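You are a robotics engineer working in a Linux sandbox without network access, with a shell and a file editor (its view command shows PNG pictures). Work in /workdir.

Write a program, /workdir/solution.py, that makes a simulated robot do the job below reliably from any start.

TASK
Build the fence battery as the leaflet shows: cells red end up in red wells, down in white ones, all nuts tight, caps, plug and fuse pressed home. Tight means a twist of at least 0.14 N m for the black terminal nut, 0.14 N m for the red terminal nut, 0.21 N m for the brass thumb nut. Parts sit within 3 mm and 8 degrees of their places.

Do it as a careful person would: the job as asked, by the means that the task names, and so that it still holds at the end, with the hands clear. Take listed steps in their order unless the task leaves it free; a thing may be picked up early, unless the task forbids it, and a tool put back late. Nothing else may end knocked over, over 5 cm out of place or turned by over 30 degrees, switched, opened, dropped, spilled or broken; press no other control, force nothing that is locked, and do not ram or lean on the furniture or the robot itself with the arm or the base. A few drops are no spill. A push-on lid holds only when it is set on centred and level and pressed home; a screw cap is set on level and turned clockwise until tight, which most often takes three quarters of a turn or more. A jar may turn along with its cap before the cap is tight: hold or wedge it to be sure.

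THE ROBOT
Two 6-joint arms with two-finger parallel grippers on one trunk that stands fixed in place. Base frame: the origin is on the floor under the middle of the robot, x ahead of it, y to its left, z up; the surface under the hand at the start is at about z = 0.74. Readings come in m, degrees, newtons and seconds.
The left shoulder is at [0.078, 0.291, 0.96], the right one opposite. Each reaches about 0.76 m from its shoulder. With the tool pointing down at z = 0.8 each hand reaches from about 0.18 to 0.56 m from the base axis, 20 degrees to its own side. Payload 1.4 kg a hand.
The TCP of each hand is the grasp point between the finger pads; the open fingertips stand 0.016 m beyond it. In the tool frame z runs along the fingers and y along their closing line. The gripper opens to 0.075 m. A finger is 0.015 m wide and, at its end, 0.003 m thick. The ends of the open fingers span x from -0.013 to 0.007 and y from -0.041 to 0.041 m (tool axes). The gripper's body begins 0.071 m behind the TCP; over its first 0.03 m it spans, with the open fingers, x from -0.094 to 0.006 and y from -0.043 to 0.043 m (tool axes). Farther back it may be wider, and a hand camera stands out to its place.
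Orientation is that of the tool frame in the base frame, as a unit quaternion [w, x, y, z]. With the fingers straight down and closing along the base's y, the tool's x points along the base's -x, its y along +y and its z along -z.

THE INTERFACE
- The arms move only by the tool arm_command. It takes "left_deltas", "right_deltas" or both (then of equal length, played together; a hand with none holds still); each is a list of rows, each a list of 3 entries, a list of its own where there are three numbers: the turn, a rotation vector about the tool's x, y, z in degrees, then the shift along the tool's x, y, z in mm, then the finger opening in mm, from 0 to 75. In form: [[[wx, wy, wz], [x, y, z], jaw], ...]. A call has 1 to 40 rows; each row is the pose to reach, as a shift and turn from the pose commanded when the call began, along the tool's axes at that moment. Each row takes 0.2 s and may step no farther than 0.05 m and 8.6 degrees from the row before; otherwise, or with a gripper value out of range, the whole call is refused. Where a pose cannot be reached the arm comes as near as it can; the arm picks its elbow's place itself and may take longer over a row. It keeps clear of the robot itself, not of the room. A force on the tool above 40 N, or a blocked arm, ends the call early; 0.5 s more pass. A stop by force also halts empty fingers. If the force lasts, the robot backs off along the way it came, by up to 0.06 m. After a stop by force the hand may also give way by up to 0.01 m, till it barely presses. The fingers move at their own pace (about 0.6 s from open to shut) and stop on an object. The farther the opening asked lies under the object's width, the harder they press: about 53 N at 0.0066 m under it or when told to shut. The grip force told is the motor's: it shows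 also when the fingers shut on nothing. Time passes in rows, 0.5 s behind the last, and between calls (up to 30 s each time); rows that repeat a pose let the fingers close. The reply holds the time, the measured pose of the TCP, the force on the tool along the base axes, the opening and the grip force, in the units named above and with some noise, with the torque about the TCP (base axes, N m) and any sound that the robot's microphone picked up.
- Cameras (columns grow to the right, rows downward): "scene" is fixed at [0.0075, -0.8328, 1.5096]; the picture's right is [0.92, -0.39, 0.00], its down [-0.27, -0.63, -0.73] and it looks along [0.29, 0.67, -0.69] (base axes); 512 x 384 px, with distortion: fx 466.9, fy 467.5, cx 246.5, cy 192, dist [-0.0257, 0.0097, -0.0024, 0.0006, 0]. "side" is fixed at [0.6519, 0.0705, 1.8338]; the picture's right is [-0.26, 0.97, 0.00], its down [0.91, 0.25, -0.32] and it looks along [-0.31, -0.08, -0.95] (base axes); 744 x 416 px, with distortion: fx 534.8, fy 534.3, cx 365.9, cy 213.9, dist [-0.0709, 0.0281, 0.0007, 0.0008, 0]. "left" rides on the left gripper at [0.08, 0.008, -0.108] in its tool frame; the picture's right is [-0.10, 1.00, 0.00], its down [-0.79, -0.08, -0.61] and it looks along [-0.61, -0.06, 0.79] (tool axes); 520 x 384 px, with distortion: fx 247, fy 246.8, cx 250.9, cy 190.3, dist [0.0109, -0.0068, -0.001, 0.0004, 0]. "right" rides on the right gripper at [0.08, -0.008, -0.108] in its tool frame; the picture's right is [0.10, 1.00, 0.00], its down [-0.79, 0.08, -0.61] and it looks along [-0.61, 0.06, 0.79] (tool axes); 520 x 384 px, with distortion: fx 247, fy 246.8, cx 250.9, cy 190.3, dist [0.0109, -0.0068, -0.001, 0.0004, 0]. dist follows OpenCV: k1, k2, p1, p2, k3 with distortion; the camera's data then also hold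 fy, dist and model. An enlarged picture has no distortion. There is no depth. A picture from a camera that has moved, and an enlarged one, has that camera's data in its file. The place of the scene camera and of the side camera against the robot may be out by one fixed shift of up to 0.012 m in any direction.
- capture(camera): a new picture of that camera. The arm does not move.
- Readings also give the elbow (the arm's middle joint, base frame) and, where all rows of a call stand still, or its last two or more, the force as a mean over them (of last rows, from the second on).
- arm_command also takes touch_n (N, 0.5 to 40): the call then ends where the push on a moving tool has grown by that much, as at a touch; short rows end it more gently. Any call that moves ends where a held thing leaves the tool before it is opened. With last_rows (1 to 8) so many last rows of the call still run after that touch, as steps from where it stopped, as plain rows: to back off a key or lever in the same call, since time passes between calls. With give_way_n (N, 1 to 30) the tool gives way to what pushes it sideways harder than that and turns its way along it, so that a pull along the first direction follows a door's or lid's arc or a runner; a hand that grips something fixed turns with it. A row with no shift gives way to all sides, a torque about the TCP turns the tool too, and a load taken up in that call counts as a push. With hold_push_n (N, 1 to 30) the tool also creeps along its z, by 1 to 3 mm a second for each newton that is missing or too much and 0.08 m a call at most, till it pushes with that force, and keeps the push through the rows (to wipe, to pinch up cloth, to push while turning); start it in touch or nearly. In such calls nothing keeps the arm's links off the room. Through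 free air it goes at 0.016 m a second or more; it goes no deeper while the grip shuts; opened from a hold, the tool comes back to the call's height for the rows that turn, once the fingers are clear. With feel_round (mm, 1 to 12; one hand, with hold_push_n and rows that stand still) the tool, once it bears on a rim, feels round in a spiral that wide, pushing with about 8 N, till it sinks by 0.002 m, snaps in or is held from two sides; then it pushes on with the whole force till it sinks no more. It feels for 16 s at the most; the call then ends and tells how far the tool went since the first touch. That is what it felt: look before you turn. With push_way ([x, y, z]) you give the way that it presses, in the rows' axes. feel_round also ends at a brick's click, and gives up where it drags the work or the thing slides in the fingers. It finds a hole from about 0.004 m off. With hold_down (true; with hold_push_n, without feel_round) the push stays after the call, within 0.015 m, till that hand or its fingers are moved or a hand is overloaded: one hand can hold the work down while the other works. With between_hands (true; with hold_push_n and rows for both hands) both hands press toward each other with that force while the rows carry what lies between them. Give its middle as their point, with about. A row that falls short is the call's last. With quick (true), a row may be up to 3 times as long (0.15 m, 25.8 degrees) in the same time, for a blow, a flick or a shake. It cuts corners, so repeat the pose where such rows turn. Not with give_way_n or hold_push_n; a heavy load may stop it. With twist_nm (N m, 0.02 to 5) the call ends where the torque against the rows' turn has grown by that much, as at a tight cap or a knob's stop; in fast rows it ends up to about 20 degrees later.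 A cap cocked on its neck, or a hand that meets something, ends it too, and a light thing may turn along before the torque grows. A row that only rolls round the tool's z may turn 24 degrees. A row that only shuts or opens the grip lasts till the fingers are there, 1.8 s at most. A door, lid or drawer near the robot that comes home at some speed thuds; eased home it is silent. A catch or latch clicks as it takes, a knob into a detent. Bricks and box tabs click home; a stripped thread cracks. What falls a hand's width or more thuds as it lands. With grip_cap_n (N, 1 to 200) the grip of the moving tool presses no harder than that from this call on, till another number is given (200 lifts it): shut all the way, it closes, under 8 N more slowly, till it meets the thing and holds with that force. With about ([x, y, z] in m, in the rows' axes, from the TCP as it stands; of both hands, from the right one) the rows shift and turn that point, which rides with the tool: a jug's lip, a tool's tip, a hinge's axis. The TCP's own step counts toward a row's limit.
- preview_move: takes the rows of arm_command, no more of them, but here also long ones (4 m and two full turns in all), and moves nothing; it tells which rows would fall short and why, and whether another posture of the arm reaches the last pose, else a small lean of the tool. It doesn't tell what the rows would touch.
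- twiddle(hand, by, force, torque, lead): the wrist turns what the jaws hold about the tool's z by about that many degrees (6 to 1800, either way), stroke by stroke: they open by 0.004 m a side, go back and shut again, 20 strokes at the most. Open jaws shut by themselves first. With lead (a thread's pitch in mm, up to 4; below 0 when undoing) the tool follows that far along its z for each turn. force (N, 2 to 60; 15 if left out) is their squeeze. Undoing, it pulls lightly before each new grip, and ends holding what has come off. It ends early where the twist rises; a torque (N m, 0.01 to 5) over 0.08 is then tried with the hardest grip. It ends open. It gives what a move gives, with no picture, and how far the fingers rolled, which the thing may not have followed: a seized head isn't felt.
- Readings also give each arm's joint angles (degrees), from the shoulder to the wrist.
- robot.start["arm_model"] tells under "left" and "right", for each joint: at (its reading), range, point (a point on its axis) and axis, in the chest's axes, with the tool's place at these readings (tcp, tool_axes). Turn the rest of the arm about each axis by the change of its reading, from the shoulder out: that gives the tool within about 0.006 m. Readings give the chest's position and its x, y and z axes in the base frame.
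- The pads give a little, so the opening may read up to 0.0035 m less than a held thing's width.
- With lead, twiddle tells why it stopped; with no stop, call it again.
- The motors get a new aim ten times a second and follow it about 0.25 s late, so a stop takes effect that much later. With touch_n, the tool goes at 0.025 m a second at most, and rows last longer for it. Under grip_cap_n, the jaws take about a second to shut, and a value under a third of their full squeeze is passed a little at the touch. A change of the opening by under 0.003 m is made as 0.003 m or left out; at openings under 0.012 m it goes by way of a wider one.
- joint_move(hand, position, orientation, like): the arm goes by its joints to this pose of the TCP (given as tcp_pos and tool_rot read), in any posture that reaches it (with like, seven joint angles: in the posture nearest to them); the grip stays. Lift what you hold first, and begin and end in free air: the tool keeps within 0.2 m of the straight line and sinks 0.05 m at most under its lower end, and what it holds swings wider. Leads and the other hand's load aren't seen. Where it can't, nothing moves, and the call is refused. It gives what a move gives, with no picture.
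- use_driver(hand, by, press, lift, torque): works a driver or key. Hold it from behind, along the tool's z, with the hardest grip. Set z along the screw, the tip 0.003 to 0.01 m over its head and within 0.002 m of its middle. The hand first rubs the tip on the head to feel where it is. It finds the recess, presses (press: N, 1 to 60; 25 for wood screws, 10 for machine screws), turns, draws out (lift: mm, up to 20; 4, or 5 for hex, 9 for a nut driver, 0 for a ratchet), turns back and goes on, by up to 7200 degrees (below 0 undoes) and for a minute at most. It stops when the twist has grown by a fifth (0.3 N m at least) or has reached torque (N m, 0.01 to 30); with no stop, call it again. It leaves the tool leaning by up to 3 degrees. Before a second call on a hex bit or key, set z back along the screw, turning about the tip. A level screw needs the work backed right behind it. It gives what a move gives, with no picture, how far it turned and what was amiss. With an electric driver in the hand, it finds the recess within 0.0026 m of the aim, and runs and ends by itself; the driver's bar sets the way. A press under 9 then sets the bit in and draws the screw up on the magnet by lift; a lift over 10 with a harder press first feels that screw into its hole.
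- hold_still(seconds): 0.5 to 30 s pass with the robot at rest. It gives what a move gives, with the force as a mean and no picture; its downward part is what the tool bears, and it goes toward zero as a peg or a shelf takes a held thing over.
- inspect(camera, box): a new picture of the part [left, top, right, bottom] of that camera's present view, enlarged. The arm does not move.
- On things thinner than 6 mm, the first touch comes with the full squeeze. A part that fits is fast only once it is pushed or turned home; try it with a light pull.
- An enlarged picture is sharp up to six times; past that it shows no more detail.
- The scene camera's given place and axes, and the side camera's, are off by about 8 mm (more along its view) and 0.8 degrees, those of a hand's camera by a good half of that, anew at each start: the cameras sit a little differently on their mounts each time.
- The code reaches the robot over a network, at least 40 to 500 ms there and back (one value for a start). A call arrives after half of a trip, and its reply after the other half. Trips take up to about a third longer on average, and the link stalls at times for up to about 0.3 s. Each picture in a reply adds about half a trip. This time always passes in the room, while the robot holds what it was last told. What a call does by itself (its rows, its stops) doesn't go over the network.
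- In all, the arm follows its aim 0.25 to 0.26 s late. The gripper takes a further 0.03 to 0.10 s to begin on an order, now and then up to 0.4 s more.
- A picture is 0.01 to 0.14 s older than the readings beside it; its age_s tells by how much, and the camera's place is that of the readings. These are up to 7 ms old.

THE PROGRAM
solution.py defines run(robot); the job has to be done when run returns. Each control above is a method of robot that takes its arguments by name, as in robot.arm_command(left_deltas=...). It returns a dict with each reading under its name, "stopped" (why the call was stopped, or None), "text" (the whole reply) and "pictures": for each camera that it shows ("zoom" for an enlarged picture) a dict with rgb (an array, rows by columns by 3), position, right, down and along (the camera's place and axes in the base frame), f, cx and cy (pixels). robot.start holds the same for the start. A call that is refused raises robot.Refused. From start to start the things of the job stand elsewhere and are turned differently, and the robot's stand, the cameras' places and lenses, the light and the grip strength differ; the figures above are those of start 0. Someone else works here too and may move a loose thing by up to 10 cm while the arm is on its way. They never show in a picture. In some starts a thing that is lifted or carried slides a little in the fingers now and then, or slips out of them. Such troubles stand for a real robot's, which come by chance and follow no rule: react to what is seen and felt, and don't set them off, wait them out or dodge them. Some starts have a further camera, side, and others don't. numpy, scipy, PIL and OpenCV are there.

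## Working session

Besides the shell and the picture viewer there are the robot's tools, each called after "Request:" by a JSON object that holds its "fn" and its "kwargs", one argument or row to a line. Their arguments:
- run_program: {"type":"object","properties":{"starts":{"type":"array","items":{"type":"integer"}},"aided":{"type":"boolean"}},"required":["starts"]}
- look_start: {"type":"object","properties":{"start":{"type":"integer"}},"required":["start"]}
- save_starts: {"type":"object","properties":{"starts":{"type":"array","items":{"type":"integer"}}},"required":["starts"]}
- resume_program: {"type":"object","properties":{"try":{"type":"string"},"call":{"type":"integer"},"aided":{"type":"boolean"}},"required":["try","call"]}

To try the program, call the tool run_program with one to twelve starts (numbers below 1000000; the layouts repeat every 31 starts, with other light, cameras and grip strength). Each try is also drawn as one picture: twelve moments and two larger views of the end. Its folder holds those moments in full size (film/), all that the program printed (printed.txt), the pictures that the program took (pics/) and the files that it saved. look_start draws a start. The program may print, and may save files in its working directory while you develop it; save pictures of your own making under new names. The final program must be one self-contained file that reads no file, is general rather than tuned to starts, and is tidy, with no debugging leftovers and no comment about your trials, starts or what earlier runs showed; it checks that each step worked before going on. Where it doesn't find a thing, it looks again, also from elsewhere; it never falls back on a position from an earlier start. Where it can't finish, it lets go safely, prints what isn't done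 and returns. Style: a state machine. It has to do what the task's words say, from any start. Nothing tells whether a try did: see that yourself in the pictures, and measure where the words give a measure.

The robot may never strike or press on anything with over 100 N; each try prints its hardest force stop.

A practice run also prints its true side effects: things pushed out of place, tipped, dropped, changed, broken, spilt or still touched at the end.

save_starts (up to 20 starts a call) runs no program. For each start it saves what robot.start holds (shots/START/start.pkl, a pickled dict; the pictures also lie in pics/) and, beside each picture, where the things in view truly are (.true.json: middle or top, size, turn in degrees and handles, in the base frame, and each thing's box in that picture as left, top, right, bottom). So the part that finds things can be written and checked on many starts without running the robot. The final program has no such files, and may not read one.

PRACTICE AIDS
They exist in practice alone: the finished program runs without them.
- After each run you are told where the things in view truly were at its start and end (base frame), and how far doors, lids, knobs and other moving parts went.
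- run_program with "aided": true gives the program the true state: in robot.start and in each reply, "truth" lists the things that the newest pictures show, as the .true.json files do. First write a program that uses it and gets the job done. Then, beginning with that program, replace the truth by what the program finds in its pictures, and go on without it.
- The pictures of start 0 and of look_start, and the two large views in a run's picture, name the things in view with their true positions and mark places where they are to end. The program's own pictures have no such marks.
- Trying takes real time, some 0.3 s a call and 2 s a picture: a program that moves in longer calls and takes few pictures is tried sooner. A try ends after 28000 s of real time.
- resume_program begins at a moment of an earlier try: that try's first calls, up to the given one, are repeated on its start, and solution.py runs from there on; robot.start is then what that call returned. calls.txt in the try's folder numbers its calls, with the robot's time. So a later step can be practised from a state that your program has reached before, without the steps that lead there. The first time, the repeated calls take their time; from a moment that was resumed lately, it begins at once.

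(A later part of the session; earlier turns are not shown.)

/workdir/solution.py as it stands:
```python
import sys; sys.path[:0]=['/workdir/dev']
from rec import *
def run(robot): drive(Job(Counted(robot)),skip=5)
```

Request:
{"fn": "run_program", "kwargs": {
  "starts": [102,108,93,78,83,63,66,70]
}}

```text
start 102: the program ran to its end; ended at 2510 s after 1167 calls; force stops 0; side effects: none; picture: runs/055_start102/film.png
truly, at the start (base frame, m): cell holder middle [0.421, -0.068, 0.806], turned -89.0 degrees; lithium cell middle [0.493, 0.124, 0.784], turned -90.0 degrees; lithium cell middle [0.428, 0.124, 0.784], turned 90.0 degrees; lithium cell middle [0.493, 0.186, 0.784], turned -90.0 degrees; lithium cell middle [0.428, 0.186, 0.784], turned 90.0 degrees; lithium cell middle [0.493, 0.248, 0.784], turned -90.0 degrees; lithium cell middle [0.428, 0.248, 0.784], turned 90.0 degrees; lithium cell middle [0.493, 0.31, 0.784], turned -90.0 degrees; lithium cell middle [0.428, 0.31, 0.784], turned 90.0 degrees; copper link plate middle [0.383, -0.31, 0.757], turned -88.0 degrees; copper link plate middle [0.387, -0.43, 0.757], turned -88.0 degrees; clear terminal guard middle [0.48, -0.366, 0.769], turned -88.0 degrees; black terminal nut middle [0.274, 0.331, 0.759], turned -143.0 degrees; red terminal nut middle [0.343, 0.248, 0.759], turned -90.0 degrees; brass thumb nut middle [0.273, -0.283, 0.756], turned -33.0 degrees; white stud cap middle [0.282, -0.522, 0.749], turned -178.0 degrees
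truly, at the end (base frame, m): cell holder middle [0.421, -0.068, 0.806], turned -89.0 degrees; lithium cell middle [0.47, 0.008, 0.791], turned -66.0 degrees; lithium cell middle [0.47, -0.039, 0.791], turned 65.0 degrees; lithium cell middle [0.471, -0.095, 0.791], turned -176.0 degrees; lithium cell middle [0.472, -0.143, 0.791], turned 54.0 degrees; lithium cell middle [0.422, 0.008, 0.791], turned -125.0 degrees; lithium cell middle [0.422, -0.04, 0.791], turned -35.0 degrees; lithium cell middle [0.423, -0.096, 0.791], turned -135.0 degrees; lithium cell middle [0.424, -0.144, 0.791], turned 144.0 degrees; copper link plate middle [0.446, -0.016, 0.834], turned 1.0 degrees; copper link plate middle [0.448, -0.12, 0.834], turned -90.0 degrees; clear terminal guard middle [0.447, -0.068, 0.868], turned -90.0 degrees; black terminal nut middle [0.357, 0.029, 0.807], turned 138.0 degrees; red terminal nut middle [0.36, -0.167, 0.807], turned -105.0 degrees; brass thumb nut middle [0.446, -0.016, 0.849], turned -96.0 degrees; white stud cap middle [0.448, -0.12, 0.87], turned 37.0 degrees
Trouble: the cell, red end down left the fingers

start 108: the program ran to its end; ended at 2580 s after 1210 calls; force stops 0; side effects: none; picture: runs/055_start108/film.png
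truly, at the start (base frame, m): cell holder middle [0.491, -0.192, 0.806], turned -91.0 degrees; lithium cell middle [0.582, 0.021, 0.784], turned -96.0 degrees; lithium cell middle [0.517, 0.028, 0.784], turned 84.0 degrees; lithium cell middle [0.588, 0.083, 0.784], turned -96.0 degrees; lithium cell middle [0.523, 0.089, 0.784], turned 84.0 degrees; lithium cell middle [0.594, 0.145, 0.784], turned -96.0 degrees; lithium cell middle [0.529, 0.151, 0.784], turned 84.0 degrees; lithium cell middle [0.6, 0.206, 0.784], turned -96.0 degrees; lithium cell middle [0.535, 0.213, 0.784], turned 84.0 degrees; copper link plate middle [0.483, -0.434, 0.757], turned -91.0 degrees; copper link plate middle [0.48, -0.554, 0.757], turned -91.0 degrees; clear terminal guard middle [0.587, -0.556, 0.768], turned -99.0 degrees; black terminal nut middle [0.451, 0.221, 0.759], turned -96.0 degrees; red terminal nut middle [0.445, 0.16, 0.759], turned -96.0 degrees; brass thumb nut middle [0.403, -0.396, 0.756], turned -91.0 degrees; white stud cap middle [0.384, -0.548, 0.758], turned 40.0 degrees
truly, at the end (base frame, m): cell holder middle [0.491, -0.192, 0.806], turned -91.0 degrees; lithium cell middle [0.542, -0.117, 0.791], turned -87.0 degrees; lithium cell middle [0.541, -0.165, 0.791], turned -6.0 degrees; lithium cell middle [0.54, -0.221, 0.791], turned -97.0 degrees; lithium cell middle [0.539, -0.269, 0.791], turned -8.0 degrees; lithium cell middle [0.494, -0.116, 0.791], turned -107.0 degrees; lithium cell middle [0.493, -0.164, 0.791], turned 83.0 degrees; lithium cell middle [0.492, -0.22, 0.791], turned 144.0 degrees; lithium cell middle [0.491, -0.268, 0.791], turned 44.0 degrees; copper link plate middle [0.518, -0.14, 0.834], turned -91.0 degrees; copper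 link plate middle [0.515, -0.245, 0.834], turned -91.0 degrees; clear terminal guard middle [0.517, -0.191, 0.868], turned -93.0 degrees; black terminal nut middle [0.431, -0.093, 0.807], turned -87.0 degrees; red terminal nut middle [0.427, -0.289, 0.807], turned -146.0 degrees; brass thumb nut middle [0.518, -0.14, 0.849], turned -166.0 degrees; white stud cap middle [0.518, -0.14, 0.87], turned 78.0 degrees
Trouble: the white cap is not where it was seen

start 93: the program ran to its end; ended at 2492 s after 1179 calls; force stops 0; side effects: none; picture: runs/055_start93/film.png
truly, at the start (base frame, m): cell holder middle [0.402, -0.072, 0.806], turned -92.0 degrees; lithium cell middle [0.493, 0.124, 0.784], turned -90.0 degrees; lithium cell middle [0.428, 0.124, 0.784], turned 90.0 degrees; lithium cell middle [0.493, 0.186, 0.784], turned -90.0 degrees; lithium cell middle [0.428, 0.186, 0.784], turned 90.0 degrees; lithium cell middle [0.493, 0.248, 0.784], turned -90.0 degrees; lithium cell middle [0.428, 0.248, 0.784], turned 90.0 degrees; lithium cell middle [0.493, 0.31, 0.784], turned -90.0 degrees; lithium cell middle [0.428, 0.31, 0.784], turned 90.0 degrees; copper link plate middle [0.396, -0.312, 0.757], turned -87.0 degrees; copper link plate middle [0.37, -0.523, 0.755], turned -162.0 degrees; clear terminal guard middle [0.493, -0.368, 0.769], turned -87.0 degrees; black terminal nut middle [0.276, 0.323, 0.759], turned -156.0 degrees; red terminal nut middle [0.343, 0.248, 0.759], turned -90.0 degrees; brass thumb nut middle [0.306, -0.261, 0.756], turned 15.0 degrees; white stud cap middle [0.32, -0.404, 0.758], turned -87.0 degrees
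truly, at the end (base frame, m): cell holder middle [0.402, -0.072, 0.806], turned -92.0 degrees; lithium cell middle [0.455, 0.002, 0.791], turned -49.0 degrees; lithium cell middle [0.452, -0.045, 0.791], turned 60.0 degrees; lithium cell middle [0.451, -0.101, 0.791], turned -179.0 degrees; lithium cell middle [0.449, -0.149, 0.791], turned 50.0 degrees; lithium cell middle [0.407, 0.004, 0.791], turned -129.0 degrees; lithium cell middle [0.405, -0.044, 0.791], turned -30.0 degrees; lithium cell middle [0.403, -0.099, 0.791], turned -129.0 degrees; lithium cell middle [0.401, -0.147, 0.791], turned 90.0 degrees; copper link plate middle [0.429, -0.02, 0.834], turned -92.0 degrees; copper link plate middle [0.426, -0.125, 0.834], turned -92.0 degrees; clear terminal guard middle [0.428, -0.071, 0.868], turned -93.0 degrees; black terminal nut middle [0.344, 0.029, 0.807], turned 120.0 degrees; red terminal nut middle [0.336, -0.167, 0.807], turned -144.0 degrees; brass thumb nut middle [0.43, -0.021, 0.849], turned 56.0 degrees; white stud cap middle [0.43, -0.021, 0.87], turned -9.0 degrees

start 78: the program ran to its end; ended at 2253 s after 1091 calls; force stops 0; side effects: none; picture: runs/055_start78/film.png
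truly, at the start (base frame, m): cell holder middle [0.409, -0.032, 0.806], turned -95.0 degrees; lithium cell middle [0.536, 0.176, 0.784], turned -93.0 degrees; lithium cell middle [0.471, 0.179, 0.784], turned 87.0 degrees; lithium cell middle [0.539, 0.238, 0.784], turned -93.0 degrees; lithium cell middle [0.474, 0.241, 0.784], turned 87.0 degrees; lithium cell middle [0.542, 0.3, 0.784], turned -93.0 degrees; lithium cell middle [0.477, 0.303, 0.784], turned 87.0 degrees; lithium cell middle [0.545, 0.362, 0.784], turned -93.0 degrees; lithium cell middle [0.48, 0.365, 0.784], turned 87.0 degrees; copper link plate middle [0.443, -0.27, 0.757], turned -90.0 degrees; copper link plate middle [0.443, -0.39, 0.757], turned -90.0 degrees; clear terminal guard middle [0.538, -0.33, 0.769], turned -90.0 degrees; black terminal nut middle [0.395, 0.369, 0.759], turned -93.0 degrees; red terminal nut middle [0.392, 0.307, 0.759], turned -93.0 degrees; brass thumb nut middle [0.333, -0.234, 0.756], turned 39.0 degrees; white stud cap middle [0.363, -0.358, 0.758], turned -90.0 degrees
truly, at the end (base frame, m): cell holder middle [0.409, -0.032, 0.806], turned -95.0 degrees; lithium cell middle [0.466, 0.039, 0.791], turned -48.0 degrees; lithium cell middle [0.462, -0.009, 0.791], turned 44.0 degrees; lithium cell middle [0.457, -0.064, 0.791], turned -178.0 degrees; lithium cell middle [0.452, -0.112, 0.791], turned 42.0 degrees; lithium cell middle [0.418, 0.043, 0.791], turned -138.0 degrees; lithium cell middle [0.413, -0.004, 0.791], turned 122.0 degrees; lithium cell middle [0.409, -0.06, 0.791], turned -148.0 degrees; lithium cell middle [0.405, -0.109, 0.791], turned 81.0 degrees; copper link plate middle [0.439, 0.017, 0.834], turned -95.0 degrees; copper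 link plate middle [0.43, -0.086, 0.834], turned -95.0 degrees; clear terminal guard middle [0.435, -0.035, 0.868], turned -96.0 degrees; black terminal nut middle [0.356, 0.07, 0.807], turned -133.0 degrees; red terminal nut middle [0.339, -0.125, 0.807], turned -163.0 degrees; brass thumb nut middle [0.439, 0.017, 0.849], turned 32.0 degrees; white stud cap middle [0.439, 0.017, 0.87], turned -86.0 degrees

start 83: the program ran to its end; ended at 2870 s after 1292 calls; force stops 0; side effects: none; picture: runs/055_start83/film.png
truly, at the start (base frame, m): cell holder middle [0.49, -0.122, 0.806], turned -88.0 degrees; lithium cell middle [0.594, 0.076, 0.784], turned -91.0 degrees; lithium cell middle [0.529, 0.077, 0.784], turned 89.0 degrees; lithium cell middle [0.595, 0.138, 0.784], turned -91.0 degrees; lithium cell middle [0.53, 0.139, 0.784], turned 89.0 degrees; lithium cell middle [0.595, 0.2, 0.784], turned -91.0 degrees; lithium cell middle [0.53, 0.201, 0.784], turned 89.0 degrees; lithium cell middle [0.596, 0.262, 0.784], turned -91.0 degrees; lithium cell middle [0.531, 0.263, 0.784], turned 89.0 degrees; copper link plate middle [0.489, -0.358, 0.757], turned -92.0 degrees; copper link plate middle [0.485, -0.477, 0.757], turned -92.0 degrees; clear terminal guard middle [0.582, -0.421, 0.769], turned -92.0 degrees; black terminal nut middle [0.362, 0.284, 0.759], turned 125.0 degrees; red terminal nut middle [0.445, 0.202, 0.759], turned -91.0 degrees; brass thumb nut middle [0.392, -0.337, 0.756], turned -7.0 degrees; white stud cap middle [0.386, -0.465, 0.758], turned 151.0 degrees
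truly, at the end (base frame, m): cell holder middle [0.489, -0.122, 0.806], turned -88.0 degrees; lithium cell middle [0.537, -0.044, 0.791], turned -82.0 degrees; lithium cell middle [0.538, -0.092, 0.791], turned 148.0 degrees; lithium cell middle [0.54, -0.148, 0.791], turned -123.0 degrees; lithium cell middle [0.541, -0.196, 0.791], turned -33.0 degrees; lithium cell middle [0.489, -0.046, 0.791], turned -122.0 degrees; lithium cell middle [0.49, -0.094, 0.791], turned 98.0 degrees; lithium cell middle [0.492, -0.149, 0.791], turned -122.0 degrees; lithium cell middle [0.494, -0.198, 0.791], turned 48.0 degrees; copper link plate middle [0.513, -0.069, 0.834], turned -88.0 degrees; copper link plate middle [0.517, -0.173, 0.834], turned -88.0 degrees; clear terminal guard middle [0.515, -0.12, 0.868], turned -89.0 degrees; black terminal nut middle [0.424, -0.026, 0.807], turned 124.0 degrees; red terminal nut middle [0.431, -0.222, 0.807], turned -132.0 degrees; brass thumb nut middle [0.513, -0.069, 0.849], turned -93.0 degrees; white stud cap middle [0.517, -0.173, 0.87], turned -162.0 degrees
Trouble: the white cap is not where it was seen

start 63: the program ran to its end; ended at 2572 s after 1070 calls; force stops 0; side effects: none; picture: runs/055_start63/film.png
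truly, at the start (base frame, m): cell holder middle [0.36, -0.178, 0.806], turned -88.0 degrees; lithium cell middle [0.504, 0.021, 0.784], turned -92.0 degrees; lithium cell middle [0.439, 0.022, 0.784], turned 88.0 degrees; lithium cell middle [0.505, 0.082, 0.784], turned -92.0 degrees; lithium cell middle [0.44, 0.084, 0.784], turned 88.0 degrees; lithium cell middle [0.507, 0.144, 0.784], turned -92.0 degrees; lithium cell middle [0.442, 0.146, 0.784], turned 88.0 degrees; lithium cell middle [0.509, 0.206, 0.784], turned -92.0 degrees; lithium cell middle [0.444, 0.208, 0.784], turned 88.0 degrees; copper link plate middle [0.393, -0.42, 0.757], turned -90.0 degrees; copper link plate middle [0.393, -0.54, 0.757], turned -90.0 degrees; clear terminal guard middle [0.518, -0.522, 0.767], turned -106.0 degrees; black terminal nut middle [0.309, 0.234, 0.759], turned 78.0 degrees; red terminal nut middle [0.357, 0.149, 0.759], turned -92.0 degrees; brass thumb nut middle [0.313, -0.384, 0.756], turned -90.0 degrees; white stud cap middle [0.275, -0.57, 0.758], turned 171.0 degrees
truly, at the end (base frame, m): cell holder middle [0.36, -0.178, 0.806], turned -88.0 degrees; lithium cell middle [0.407, -0.101, 0.791], turned -89.0 degrees; lithium cell middle [0.409, -0.148, 0.791], turned 2.0 degrees; lithium cell middle [0.411, -0.205, 0.791], turned -89.0 degrees; lithium cell middle [0.412, -0.253, 0.791], turned -9.0 degrees; lithium cell middle [0.359, -0.102, 0.791], turned -109.0 degrees; lithium cell middle [0.361, -0.15, 0.791], turned 81.0 degrees; lithium cell middle [0.362, -0.206, 0.791], turned -109.0 degrees; lithium cell middle [0.365, -0.254, 0.791], turned 81.0 degrees; copper link plate middle [0.384, -0.125, 0.834], turned -88.0 degrees; copper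 link plate middle [0.388, -0.229, 0.834], turned -88.0 degrees; clear terminal guard middle [0.386, -0.176, 0.868], turned -89.0 degrees; black terminal nut middle [0.295, -0.082, 0.807], turned 101.0 degrees; red terminal nut middle [0.301, -0.278, 0.807], turned -164.0 degrees; brass thumb nut middle [0.384, -0.125, 0.849], turned -144.0 degrees; white stud cap middle [0.387, -0.229, 0.87], turned -124.0 degrees

start 66: the program ran to its end; ended at 2535 s after 1254 calls; force stops 0; side effects: none; picture: runs/055_start66/film.png
truly, at the start (base frame, m): cell holder middle [0.496, -0.039, 0.806], turned -91.0 degrees; lithium cell middle [0.61, 0.173, 0.784], turned -85.0 degrees; lithium cell middle [0.545, 0.168, 0.784], turned 95.0 degrees; lithium cell middle [0.605, 0.235, 0.784], turned -85.0 degrees; lithium cell middle [0.54, 0.23, 0.784], turned 95.0 degrees; lithium cell middle [0.6, 0.297, 0.784], turned -85.0 degrees; lithium cell middle [0.535, 0.292, 0.784], turned 95.0 degrees; lithium cell middle [0.595, 0.359, 0.784], turned -85.0 degrees; lithium cell middle [0.53, 0.354, 0.784], turned 95.0 degrees; copper link plate middle [0.493, -0.27, 0.757], turned -90.0 degrees; copper link plate middle [0.493, -0.39, 0.757], turned -90.0 degrees; clear terminal guard middle [0.615, -0.395, 0.769], turned 80.0 degrees; black terminal nut middle [0.39, 0.356, 0.759], turned -174.0 degrees; red terminal nut middle [0.45, 0.285, 0.759], turned -85.0 degrees; brass thumb nut middle [0.385, -0.241, 0.756], turned 95.0 degrees; white stud cap middle [0.411, -0.432, 0.758], turned -152.0 degrees
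truly, at the end (base frame, m): cell holder middle [0.496, -0.039, 0.806], turned -91.0 degrees; lithium cell middle [0.547, 0.037, 0.791], turned -174.0 degrees; lithium cell middle [0.546, -0.011, 0.791], turned 54.0 degrees; lithium cell middle [0.545, -0.067, 0.791], turned -163.0 degrees; lithium cell middle [0.545, -0.115, 0.791], turned 55.0 degrees; lithium cell middle [0.499, 0.037, 0.791], turned -126.0 degrees; lithium cell middle [0.498, -0.011, 0.791], turned 106.0 degrees; lithium cell middle [0.497, -0.067, 0.791], turned -125.0 degrees; lithium cell middle [0.497, -0.115, 0.791], turned 45.0 degrees; copper link plate middle [0.523, 0.013, 0.834], turned -93.0 degrees; copper link plate middle [0.521, -0.092, 0.834], turned -1.0 degrees; clear terminal guard middle [0.522, -0.038, 0.868], turned 88.0 degrees; black terminal nut middle [0.435, 0.06, 0.807], turned 167.0 degrees; red terminal nut middle [0.433, -0.136, 0.807], turned -134.0 degrees; brass thumb nut middle [0.523, 0.013, 0.849], turned 80.0 degrees; white stud cap middle [0.523, 0.013, 0.87], turned 172.0 degrees

start 70: the program ran to its end; ended at 2266 s after 1119 calls; force stops 0; side effects: none; picture: runs/055_start70/film.png
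truly, at the start (base frame, m): cell holder middle [0.442, -0.086, 0.806], turned -94.0 degrees; lithium cell middle [0.604, 0.123, 0.784], turned -91.0 degrees; lithium cell middle [0.539, 0.124, 0.784], turned 89.0 degrees; lithium cell middle [0.605, 0.185, 0.784], turned -91.0 degrees; lithium cell middle [0.54, 0.186, 0.784], turned 89.0 degrees; lithium cell middle [0.606, 0.247, 0.784], turned -91.0 degrees; lithium cell middle [0.541, 0.248, 0.784], turned 89.0 degrees; lithium cell middle [0.607, 0.309, 0.784], turned -91.0 degrees; lithium cell middle [0.542, 0.31, 0.784], turned 89.0 degrees; copper link plate middle [0.502, -0.334, 0.757], turned -90.0 degrees; copper link plate middle [0.502, -0.499, 0.757], turned 179.0 degrees; clear terminal guard middle [0.597, -0.394, 0.769], turned -90.0 degrees; black terminal nut middle [0.376, 0.331, 0.759], turned -131.0 degrees; red terminal nut middle [0.456, 0.249, 0.759], turned -91.0 degrees; brass thumb nut middle [0.4, -0.281, 0.756], turned -21.0 degrees; white stud cap middle [0.401, -0.523, 0.758], turned -164.0 degrees
truly, at the end (base frame, m): cell holder middle [0.442, -0.086, 0.806], turned -94.0 degrees; lithium cell middle [0.497, -0.013, 0.791], turned 167.0 degrees; lithium cell middle [0.493, -0.06, 0.791], turned 48.0 degrees; lithium cell middle [0.489, -0.117, 0.791], turned -163.0 degrees; lithium cell middle [0.486, -0.164, 0.791], turned 47.0 degrees; lithium cell middle [0.448, -0.01, 0.791], turned -133.0 degrees; lithium cell middle [0.445, -0.058, 0.791], turned 97.0 degrees; lithium cell middle [0.442, -0.114, 0.791], turned -133.0 degrees; lithium cell middle [0.439, -0.162, 0.791], turned 37.0 degrees; copper link plate middle [0.47, -0.036, 0.834], turned -94.0 degrees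; copper link plate middle [0.465, -0.14, 0.834], turned 176.0 degrees; clear terminal guard middle [0.468, -0.087, 0.868], turned -95.0 degrees; black terminal nut middle [0.386, 0.016, 0.807], turned -111.0 degrees; red terminal nut middle [0.373, -0.18, 0.807], turned -147.0 degrees; brass thumb nut middle [0.471, -0.036, 0.849], turned -29.0 degrees; white stud cap middle [0.464, -0.139, 0.87], turned -86.0 degrees
Trouble: the black terminal nut is not where it was seen
```

```bash
cd /workdir; for s in 102 108 93 78 83 63 66 70; do echo == $s snaps $(grep -c snap runs/055_start$s/log.txt); grep -i -E "crack|thud" runs/055_start$s/log.txt | head -5; cat runs/055_start$s/printed.txt | tail -4; done; cat dev/sum.sh; find runs/055* -name 'ck_*.pkl' -size +1M -delete
```

```text
== 102 snaps 4
Trouble: the cell, red end down left the fingers
== 108 snaps 4
Trouble: the white cap is not where it was seen
== 93 snaps 4
== 78 snaps 4
== 83 snaps 4
Trouble: the white cap is not where it was seen
== 63 snaps 4
== 66 snaps 4
== 70 snaps 4
Trouble: the black terminal nut is not where it was seen
#!/bin/bash
# compact story of a run
for r in "$@"; do echo "#### $r"; grep -E "DROP|RECOVERED|TROUBLE|SKIPPED|  plan.* via|EXAMINED|held thing left|Traceback" /workdir/runs/$r/log.txt | grep -v "stopped on its way" | sed -e 's/array//g; s/cell, red end/c/; s/  */ /g; s/ open [0-9]* rel [0-9]*//; s/sweep 0 //; s/lithium cell//; s/ open 0.0//; s/; the commanded pose.*//; s/\[(.[a-z]* joints allow[^)]*)//' | cut -c1-110 | head -${N:-45}; done
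```

View /workdir/runs/055_start108/film.png

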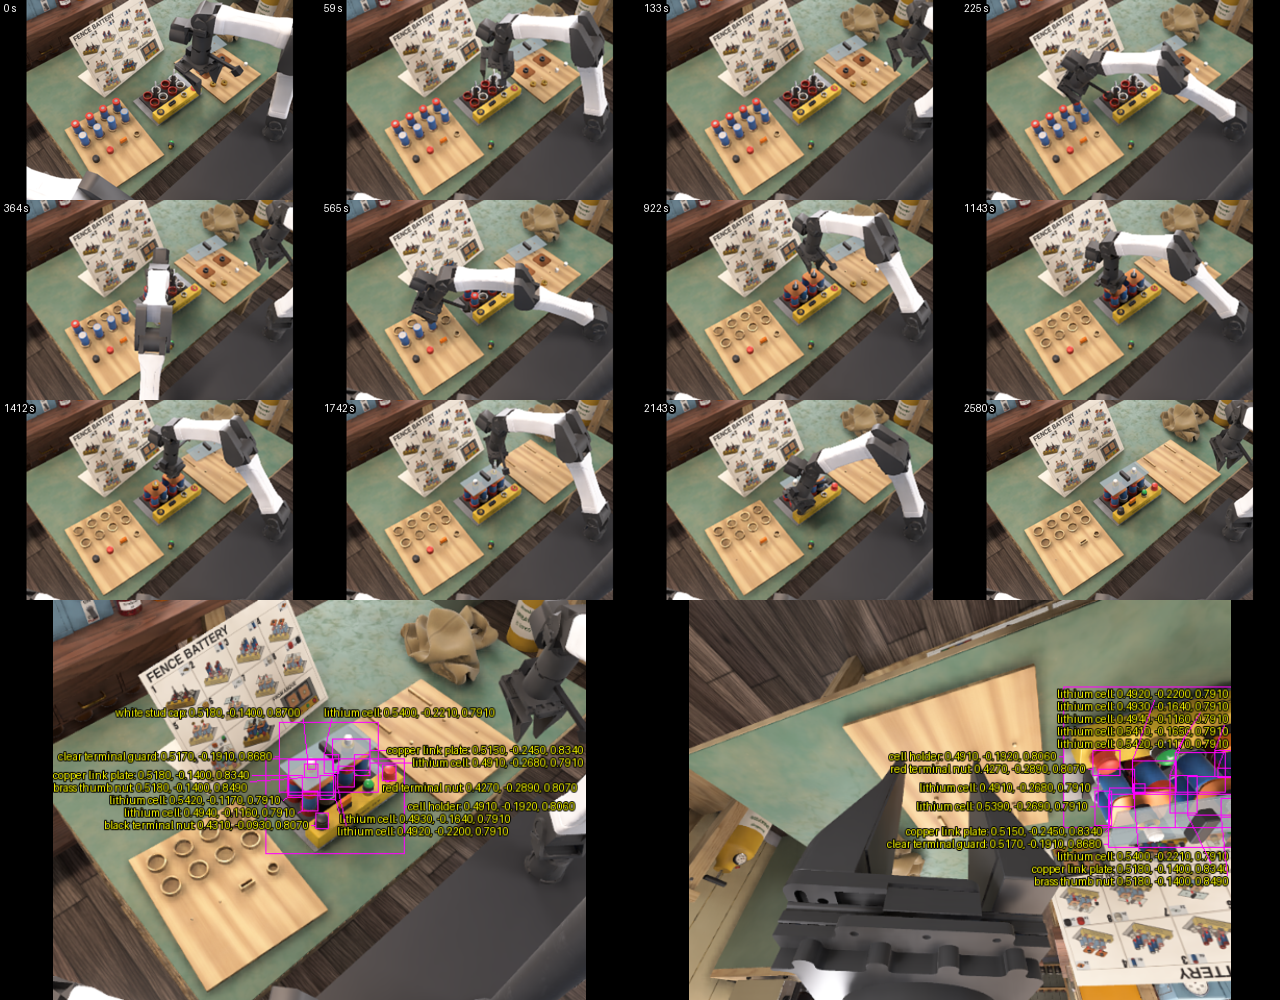

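```bash
cd /workdir; N=20 dev/sum.sh 055_start102 055_start108 055_start93 055_start78 055_start83 055_start63 055_start66 055_start70; grep -n -i "tighten\| tw " runs/055_start83/log.txt | tail -30 | cut -c1-200
```

```text
#### 055_start102
 ! 327 633.4 stopped in row 6 (left hand): the held thing left the tool
TROUBLE the c down left the fingers
 EXAMINED [402. 307. 784.] lean 0 None
 EXAMINED [ 314. -538. 749.] lean 88 None
 plan white cap right via cost 1.9 tilt 23 head -85>40 hold 9.1
#### 055_start108
 plan c up left via cost 2.4 tilt 20 head -10>-40 hold 52.4
 plan c down left via cost 2.6 tilt 10 head -10>-40 hold 51.2
TROUBLE the white cap is not where it was seen
 EXAMINED [ 442. -550. 758.] lean 0 None
 EXAMINED [305. -25. 752.] lean 90 None
 plan plug right via cost 2.9 tilt 23 head -54>50 hold 18.5
#### 055_start93
 EXAMINED [221. 46. 752.] lean 90 None
 plan plug right via cost 2.5 tilt 41 head 92>-90 hold 13.9
#### 055_start78
 EXAMINED [237. 123. 752.] lean 90 None
 plan plug left via cost 2.6 tilt 23 head -65>30 hold 18.5
#### 055_start83
 plan c up left via cost 2.2 tilt 25 head -20>-40 hold 53.0
 plan c down left via cost 2.4 tilt 10 head -20>-40 hold 51.2
 plan c down left via cost 2.7 tilt 10 head -10>-40 hold 51.2
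TROUBLE the white cap is not where it was seen
 EXAMINED [ 347. -380. 758.] lean 0 None
 EXAMINED [386. -7. 752.] lean 90 None
 plan plug left via cost 1.1 tilt 45 head 3>-120 hold 13.8
#### 055_start63
#### 055_start66
 plan c down left via cost 2.6 tilt 10 head 10>-20 hold 51.2
#### 055_start70
 plan c down left via cost 2.6 tilt 10 head -0>-30 hold 51.2
TROUBLE the black terminal nut is not where it was seen
 EXAMINED [396. 288. 759.] lean 0 None
946:  TURN h 3.0 ang 159 tw -0.06 [-0.6 -0.1  2.4 -0.8  0.8] F [-1.3 -1.7  1.4] open 25.5 drift [ 0.3 -1.3 -0.2]
952:  TURN h 2.6 ang 159 tw -0.06 [-0.1 -1.   1.8 -0.4  0.3] F [-1.8 -0.8  1.1] open 25.6 drift [ 0.7 -1.1 -0.2]
959:  TURN h 2.3 ang 159 tw -0.06 [ 0.1 -1.   1.7 -0.6  0.4] F [-0.5 -1.2  1.6] open 25.8 drift [ 1.6 -0.7  1. ]
965:  TURN h 1.8 ang 159 tw -0.07 [-0.4 -0.3  1.2 -1.   0.7] F [-2.  -0.8  0.5] open 25.8 drift [ 1.4 -0.5  0.6]
971:  TURN h 1.4 ang 159 tw -0.04 [-0.6 -0.2  1.  -1.2  0.7] F [-2.5 -0.7  1.1] open 25.8 drift [ 0.6 -0.7 -0.2]
977:  TURN h 0.8 ang 159 tw -0.09 [-0.6  0.3  0.2 -0.6  0.7] F [-1.  -0.6  1.4] open 25.6 drift [ 0.3 -1.  -0.5]
983:  TURN h 0.4 ang 159 tw -0.08 [-0.4 -0.4 -0.3 -0.9  0.6] F [-2.2 -1.2  1.8] open 25.5 drift [ 0.5 -1.7 -0.5]
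990:  TURN h 0.1 ang 140 tw inf [ 0.5 -2.  -0.3 -1.1  0.2] F [0.8 0.9 3. ] open 25.5 drift [ 0.1 -2.  -0.9]
992:== tighten red terminal nut call 1043 t 2291 cpu 102
997:  TURN h -0.2 ang 26 tw 0.32 [-1.3 -2.4 -1.  -0.2  0. ] F [ 2.6 -1.2  2.1] open 25.5 drift [ 0.1 -1.3 -1. ]
1040:  TURN h 5.2 ang 129 tw -0.06 [ 0.  -1.8  4.6 -0.2  0.9] F [-1.3 -3.1  1.4] open 25.5 drift [ 0.1 -0.2 -0.1]
1046:  TURN h 5.2 ang 130 tw -0.06 [-0.9 -1.   4.9 -1.1  0.8] F [-3.1 -2.6  0. ] open 25.6 drift [-0.4  0.1 -0.2]
1053:  TURN h 5.0 ang 129 tw -0.05 [-0.6 -0.2  4.6 -0.5  0.9] F [-2.9 -3.3  1. ] open 25.8 drift [0.3 0.5 1.6]
1059:  TURN h 4.5 ang 129 tw -0.04 [-0.5 -1.1  3.9 -0.6  0.7] F [-1.7 -2.5  1.3] open 25.8 drift [1.  0.6 0.9]
1065:  TURN h 4.2 ang 130 tw -0.07 [-1.2 -0.9  3.6 -1.6  1.1] F [-2.7 -3.3  1.6] open 25.8 drift [0.5 0.8 0.8]
1071:  TURN h 3.8 ang 129 tw -0.09 [-0.8 -0.9  3.8 -1.   0.7] F [-2.4 -3.4  0.9] open 25.8 drift [0.9 0.5 1.6]
1077:  TURN h 3.6 ang 129 tw -0.08 [-0.9 -0.5  3.4 -1.3  0.8] F [-0.9 -2.5  0.7] open 25.8 drift [1.4 0.7 2.6]
1083:  TURN h 3.2 ang 129 tw -0.09 [-0.8 -0.5  2.6 -1.1  0.7] F [-2.8 -3.3  0.4] open 25.8 drift [1.6 0.9 2.6]
1089:  TURN h 2.8 ang 129 tw -0.05 [-0.7 -0.7  2.4 -1.6  1. ] F [-1.4 -2.9 -0.1] open 25.8 drift [1.1 1.2 2.4]
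1095:  TURN h 2.6 ang 129 tw -0.06 [-1.   0.   2.6 -1.7  1.1] F [-2.3 -2.8  1.4] open 25.8 drift [1.2 0.8 2.3]
1101:  TURN h 2.2 ang 129 tw -0.05 [-1.2 -0.4  1.8 -1.9  0.8] F [-2.8 -2.6  0. ] open 25.5 drift [0.8 1.5 2.3]
1107:  TURN h 1.8 ang 129 tw -0.09 [-0.7 -0.9  1.5 -0.4  0.7] F [-1.5 -2.6  0.4] open 25.6 drift [1.4 1.  2.3]
1113:  TURN h 1.5 ang 130 tw -0.05 [-1.3 -0.1  1.2 -1.3  1. ] F [-2.3 -3.2  1.6] open 25.8 drift [1.4 1.1 2.3]
1119:  TURN h 1.1 ang 130 tw -0.05 [-1.1  0.2  0.7 -0.8  0.9] F [-3.3 -3.4  1.5] open 25.8 drift [1.9 0.9 1.6]
1125:  TURN h 0.8 ang 130 tw -0.04 [-1.4  0.4  0.6 -1.6  1. ] F [-3.1 -3.3  0.7] open 25.8 drift [1.5 0.8 2.3]
1132:  TURN h 0.4 ang 129 tw -0.03 [-0.8  0.1 -0.3 -0.8  1. ] F [-1.6 -1.4  1.5] open 25.5 drift [1.5 0.4 0.8]
1138:  TURN h 0.2 ang 129 tw -0.06 [-1.  -0.4 -0.2 -0.8  0.8] F [-1.9 -3.5  1.3] open 25.6 drift [1.8 0.3 1.8]
1146:  TURN h -0.4 ang 48 tw inf [ 0.5 -0.5 -0.5 -0.   0.2] F [ 0.7 -0.2  0. ] open 25.8 drift [ 1.2 -0.4  0. ]
1148:== tighten black terminal nut call 1183 t 2616 cpu 110
1153:  TURN h -0.4 ang 25 tw 0.44 [-2.3 -2.5 -1.  -0.7 -0.2] F [2.8 0.  2.3] open 25.8 drift [ 0.1 -0.1  0.3]
```

```bash
cd /workdir; cat src/j_job.py
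```

```text
# ---------------------------------------------------------------- the job

class Job:
    """The state machine: each state is a method that returns the next state."""

    PATIENCE = 10

    def __init__(self, robot):
        self.bench, self.todo = Bench(robot), list(STEPS)
        self.troubles = self.detours = self.looks = 0
        self.bench.parts = [Part(step.kind) for step in STEPS]
        self.refused, self.carry, self.part, self.state = robot.Refused, None, None, self.prepare

    def run(self):
        while self.state:
            try:
                self.state = self.state()
            except (Trouble, self.refused) as trouble:
                self.state = self.troubled(trouble)

    def troubled(self, trouble):
        print('Trouble:', trouble)
        self.troubles, self.looks = self.troubles + 1, 0
        if self.carry:
            self.carry.arm.shunned.append(self.carry.arm.tool())
        return self.recover if self.troubles < self.PATIENCE else self.give_up

    def entered(self):
        """Whether the part rests in the mouth over its seat."""
        step, pose = self.todo[0], self.part.pose
        return step.entered(gap(self.bench.holder @ step.seat, level(pose[:3, 3]))) and lean_of(pose) < 20 * DEG

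    def prepare(self):
        """Learn how the cameras sit, and find the holder."""
        bench = self.bench
        for arm in bench.arms:
            bench.take_turn(arm)
            bench.check_fingers(arm)
            arm.set_jaw(75, 1)
        bench.find_holder()
        return self.survey

    def survey(self):
        """Calibrate the next arm on the holder, and find its tray and the parts there."""
        bench = self.bench
        arm, kinds = (bench.left, LEFT_KINDS) if bench.trays else (bench.right, RIGHT_KINDS)
        bench.take_turn(arm)
        views = bench.calibrate(arm)
        if not bench.leaflet:
            bench.find_leaflet(views)
        tiles = bench.find_tray(arm)
        bench.locate(tiles, kinds, .6)
        bench.locate(tiles + views, kinds)
        return self.choose

    def choose(self):
        bench, self.carry = self.bench, None
        if len(bench.trays) < 2:
            return self.prepare if bench.holder is None else self.survey
        if not self.todo:
            return self.finish
        step = self.todo[0]
        if self.part is None:
            seat = (bench.holder @ step.seat)[:3, 3]
            loose = [p for p in bench.parts if p.kind is step.kind and not p.fitted]
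            self.part = min(loose, key=lambda p: np.inf if p.pose is None else norm(p.pose[:3, 3] - seat))
        if self.part.pose is None:
            return self.search
        return self.screw if step.twist and self.entered() else self.approach

    def search(self):
        self.bench.look_in_seat(self.part, self.todo[0])
        if self.part.pose is None:
            self.bench.look_for(self.part)
        return self.choose

    def approach(self):
        """Reach for the part, or first for a neighbour that hems it in."""
        bench, part, step = self.bench, self.part, self.todo[0]
        in_doubt = askew(part.pose) or self.troubles > 2 and part.kind.fallen and not self.entered()
        if in_doubt and not bench.examine(part):
            raise Trouble(f'the {part.kind.name} does not lie where it was seen')
        move = plan_fitting(bench, part, step, self.entered())
        if move.cost > 6 and not self.entered():
            part, move = plan_clearing(bench, part, step, move.cost) or (part, move)
        self.looks += 1
        if part is not self.part and part.kind is step.kind and self.looks < 3:
            self.part = part
            return self.choose
        if move.cost == np.inf:
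            bench.lose(part)
            raise Trouble(f'no arm can take the {part.kind.name} where it lies')
        self.carry = Carry(bench, part, step, move)
        if self.carry.approach():
            return self.grasp
        if self.looks > 4:
            raise Trouble(f'the {part.kind.name} does not show clearly')
        return self.choose

    def grasp(self):
        carry, self.looks = self.carry, 0
        carry.straddle()
        entered = self.entered()
        carry.shut()
        if entered and carry.move.final:
            return self.seat
        carry.lift()
        carry.measure()
        return self.onward

    def onward(self):
        move = self.carry.move
        if move.final:
            return self.insert
        self.detours += 1
        if self.detours > self.PATIENCE:
            return self.give_up
        return self.straighten if move.swing else self.set_down

    def set_down(self):
        self.carry.set_down()
        return self.choose

    def straighten(self):
        self.carry.straighten()
        self.carry.go_on(True)
        return self.onward

    def insert(self):
        self.part.snapped = False
        self.carry.bring(self.todo[0].mouth + .022)
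        self.carry.aim()
        self.carry.enter()
        return self.seat

    def seat(self):
        carry, step = self.carry, self.todo[0]
        for attempt in range(5):
            carry.slide(attempt * 1.5 * DEG)
            if step.twist or step.push or carry.aim()[2] < 2 * MM:
                return self.press if step.push else self.release
        raise Trouble(f'the {step.kind.name} did not go home')

    def press(self):
        """Press until the part has snapped home and holds against a pull."""
        carry, step = self.carry, self.todo[0]
        for attempt in range(1, 4):
            if not step.entered(carry.aim()):
                break
            carry.press(step.push + attempt)
            down = carry.aim()[2] < (1 + attempt) * MM
            if down and self.part.snapped and carry.is_fast():
                return self.release
            if down and attempt < 3:
                carry.grip_higher()
            carry.slide(attempt * 2 * DEG)
        raise Trouble(f'the {step.kind.name} could not be pressed home')

    def release(self):
        self.carry.let_go(self.carry.move.release_to)
        self.carry.withdraw()
        return self.screw if self.todo[0].twist else self.check

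    def screw(self):
        self.carry = Screwing(self.bench, self.part, self.todo[0])
        self.carry.approach()
        self.carry.straddle()
        return self.run_down

    def run_down(self):
        self.carry.line_up()
        if self.carry.stalled():
            raise Trouble(f'the {self.part.kind.name} does not go down its thread')
        return self.tighten if self.carry.stroke() else self.run_down

    def tighten(self):
        self.carry.line_up()
        if not self.carry.tighten():
            return self.run_down
        self.carry.withdraw()
        return self.check

    def check(self):
        if not self.todo[0].home(self.carry.resting()):
            raise Trouble(f'the {self.part.kind.name} does not sit in its place')
        self.part.pose, self.part.fitted = self.bench.holder @ self.carry.seat, True
        self.todo.pop(0)
        self.part, self.troubles, self.detours = None, 0, 0
        self.bench.left.shunned, self.bench.right.shunned = [], []
        return self.choose

    def recover(self):
        """Get the hand clear, and go on from what is known."""
        bench, carry = self.bench, self.carry
        bench.left.adrift = bench.right.adrift = True
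        if not (carry and carry.back_off()):
            self.carry = None
        if bench.holder_lost:
            bench.find_holder_again()
        if not self.carry:
            return self.choose
        carry.go_on(carry.part is self.part and self.troubles % 3)
        return self.onward

    def give_up(self):
        """Let go as gently as can be, and tell what is left."""
        if self.carry:
            with suppress(Trouble, self.refused):
                if self.carry.back_off():
                    self.carry.go_on(False)
                    self.carry.set_down()
            with suppress(self.refused):
                self.carry.arm.set_jaw(self.carry.move.open_to)
        print('Not done:', '; '.join(step.kind.name for step in self.todo))
        return self.finish

    def finish(self):
        for arm in self.bench.arms:
            with suppress(Trouble, self.refused):
                self.bench.park(arm)
        return None


def run(robot):
    Job(robot).run()
```

```bash
cd /workdir; cp solution.py dev/wrapper_solution.py; cp core.py solution.py; mkdir -p bak/056; cp -r src core.py bak/056/; head -40 solution.py; grep -n -E "print\(|open\(|pickle|truth|import |/workdir|start [0-9]" solution.py; echo; grep -n "#" solution.py | cut -c1-170; python3 -m pyflakes solution.py 2>&1 | head
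```

```text
"""Builds the fence battery in the order of the leaflet.

The hand cameras find the holder, the trays and the parts by fitting their outlines, and the holder also serves to calibrate
the arms. Each part is then picked, measured in the hand, felt into its seat, screwed tight or pressed home, and checked.
A part that has been moved or has slipped is sought again, and one that lies on its side is stood up first.
The state machine is the class Job at the end."""

from contextlib import suppress
from copy import copy
from itertools import product

import cv2
import numpy as np
from numpy.linalg import inv, norm
from scipy.spatial import ConvexHull
from scipy.spatial.transform import Rotation

MM = 1e-3
DEG = np.pi / 180
UP = np.array([0., 0., 1.])
CROSS = np.array([np.cross(np.eye(3), axis).ravel() for axis in np.eye(3)])
DOWNWARD = np.diag([-1., 1., -1.])
TABLE_Z = 0.740
TRAY_Z = 0.749


class Trouble(Exception):
    """A step did not work."""


# ---------------------------------------------------------------- rigid motions

def skew(v):
    v = np.asarray(v, float)
    return (v @ CROSS).reshape(v.shape + (3,))


def turn(v):
    """Rotation matrices of rotation vectors."""
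    k = skew(v)
8:from contextlib import suppress
9:from copy import copy
10:from itertools import product
12:import cv2
13:import numpy as np
14:from numpy.linalg import inv, norm
15:from scipy.spatial import ConvexHull
16:from scipy.spatial.transform import Rotation
2130:        print('Trouble:', trouble)
2322:        print('Not done:', '; '.join(step.kind.name for step in self.todo))

31:# ---------------------------------------------------------------- rigid motions
117:# ---------------------------------------------------------------- solids and ray casting
304:# ---------------------------------------------------------------- the things (mm)
473:# ---------------------------------------------------------------- pictures
676:# ---------------------------------------------------------------- one arm
816:    # -- readings and kinematics
864:    # -- motion
1002:    # -- pictures
1043:# ---------------------------------------------------------------- finding things
1204:# ---------------------------------------------------------------- the bench
1230:    # -- moving about
1279:    # -- looking
1440:    # -- parts
1547:# ---------------------------------------------------------------- choosing grips
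1765:# ---------------------------------------------------------------- handling one part
1805:    # -- picking up
1903:    # -- putting down
1982:    # -- fitting
2109:# ---------------------------------------------------------------- the job
python3.13: No module named pyflakes
```

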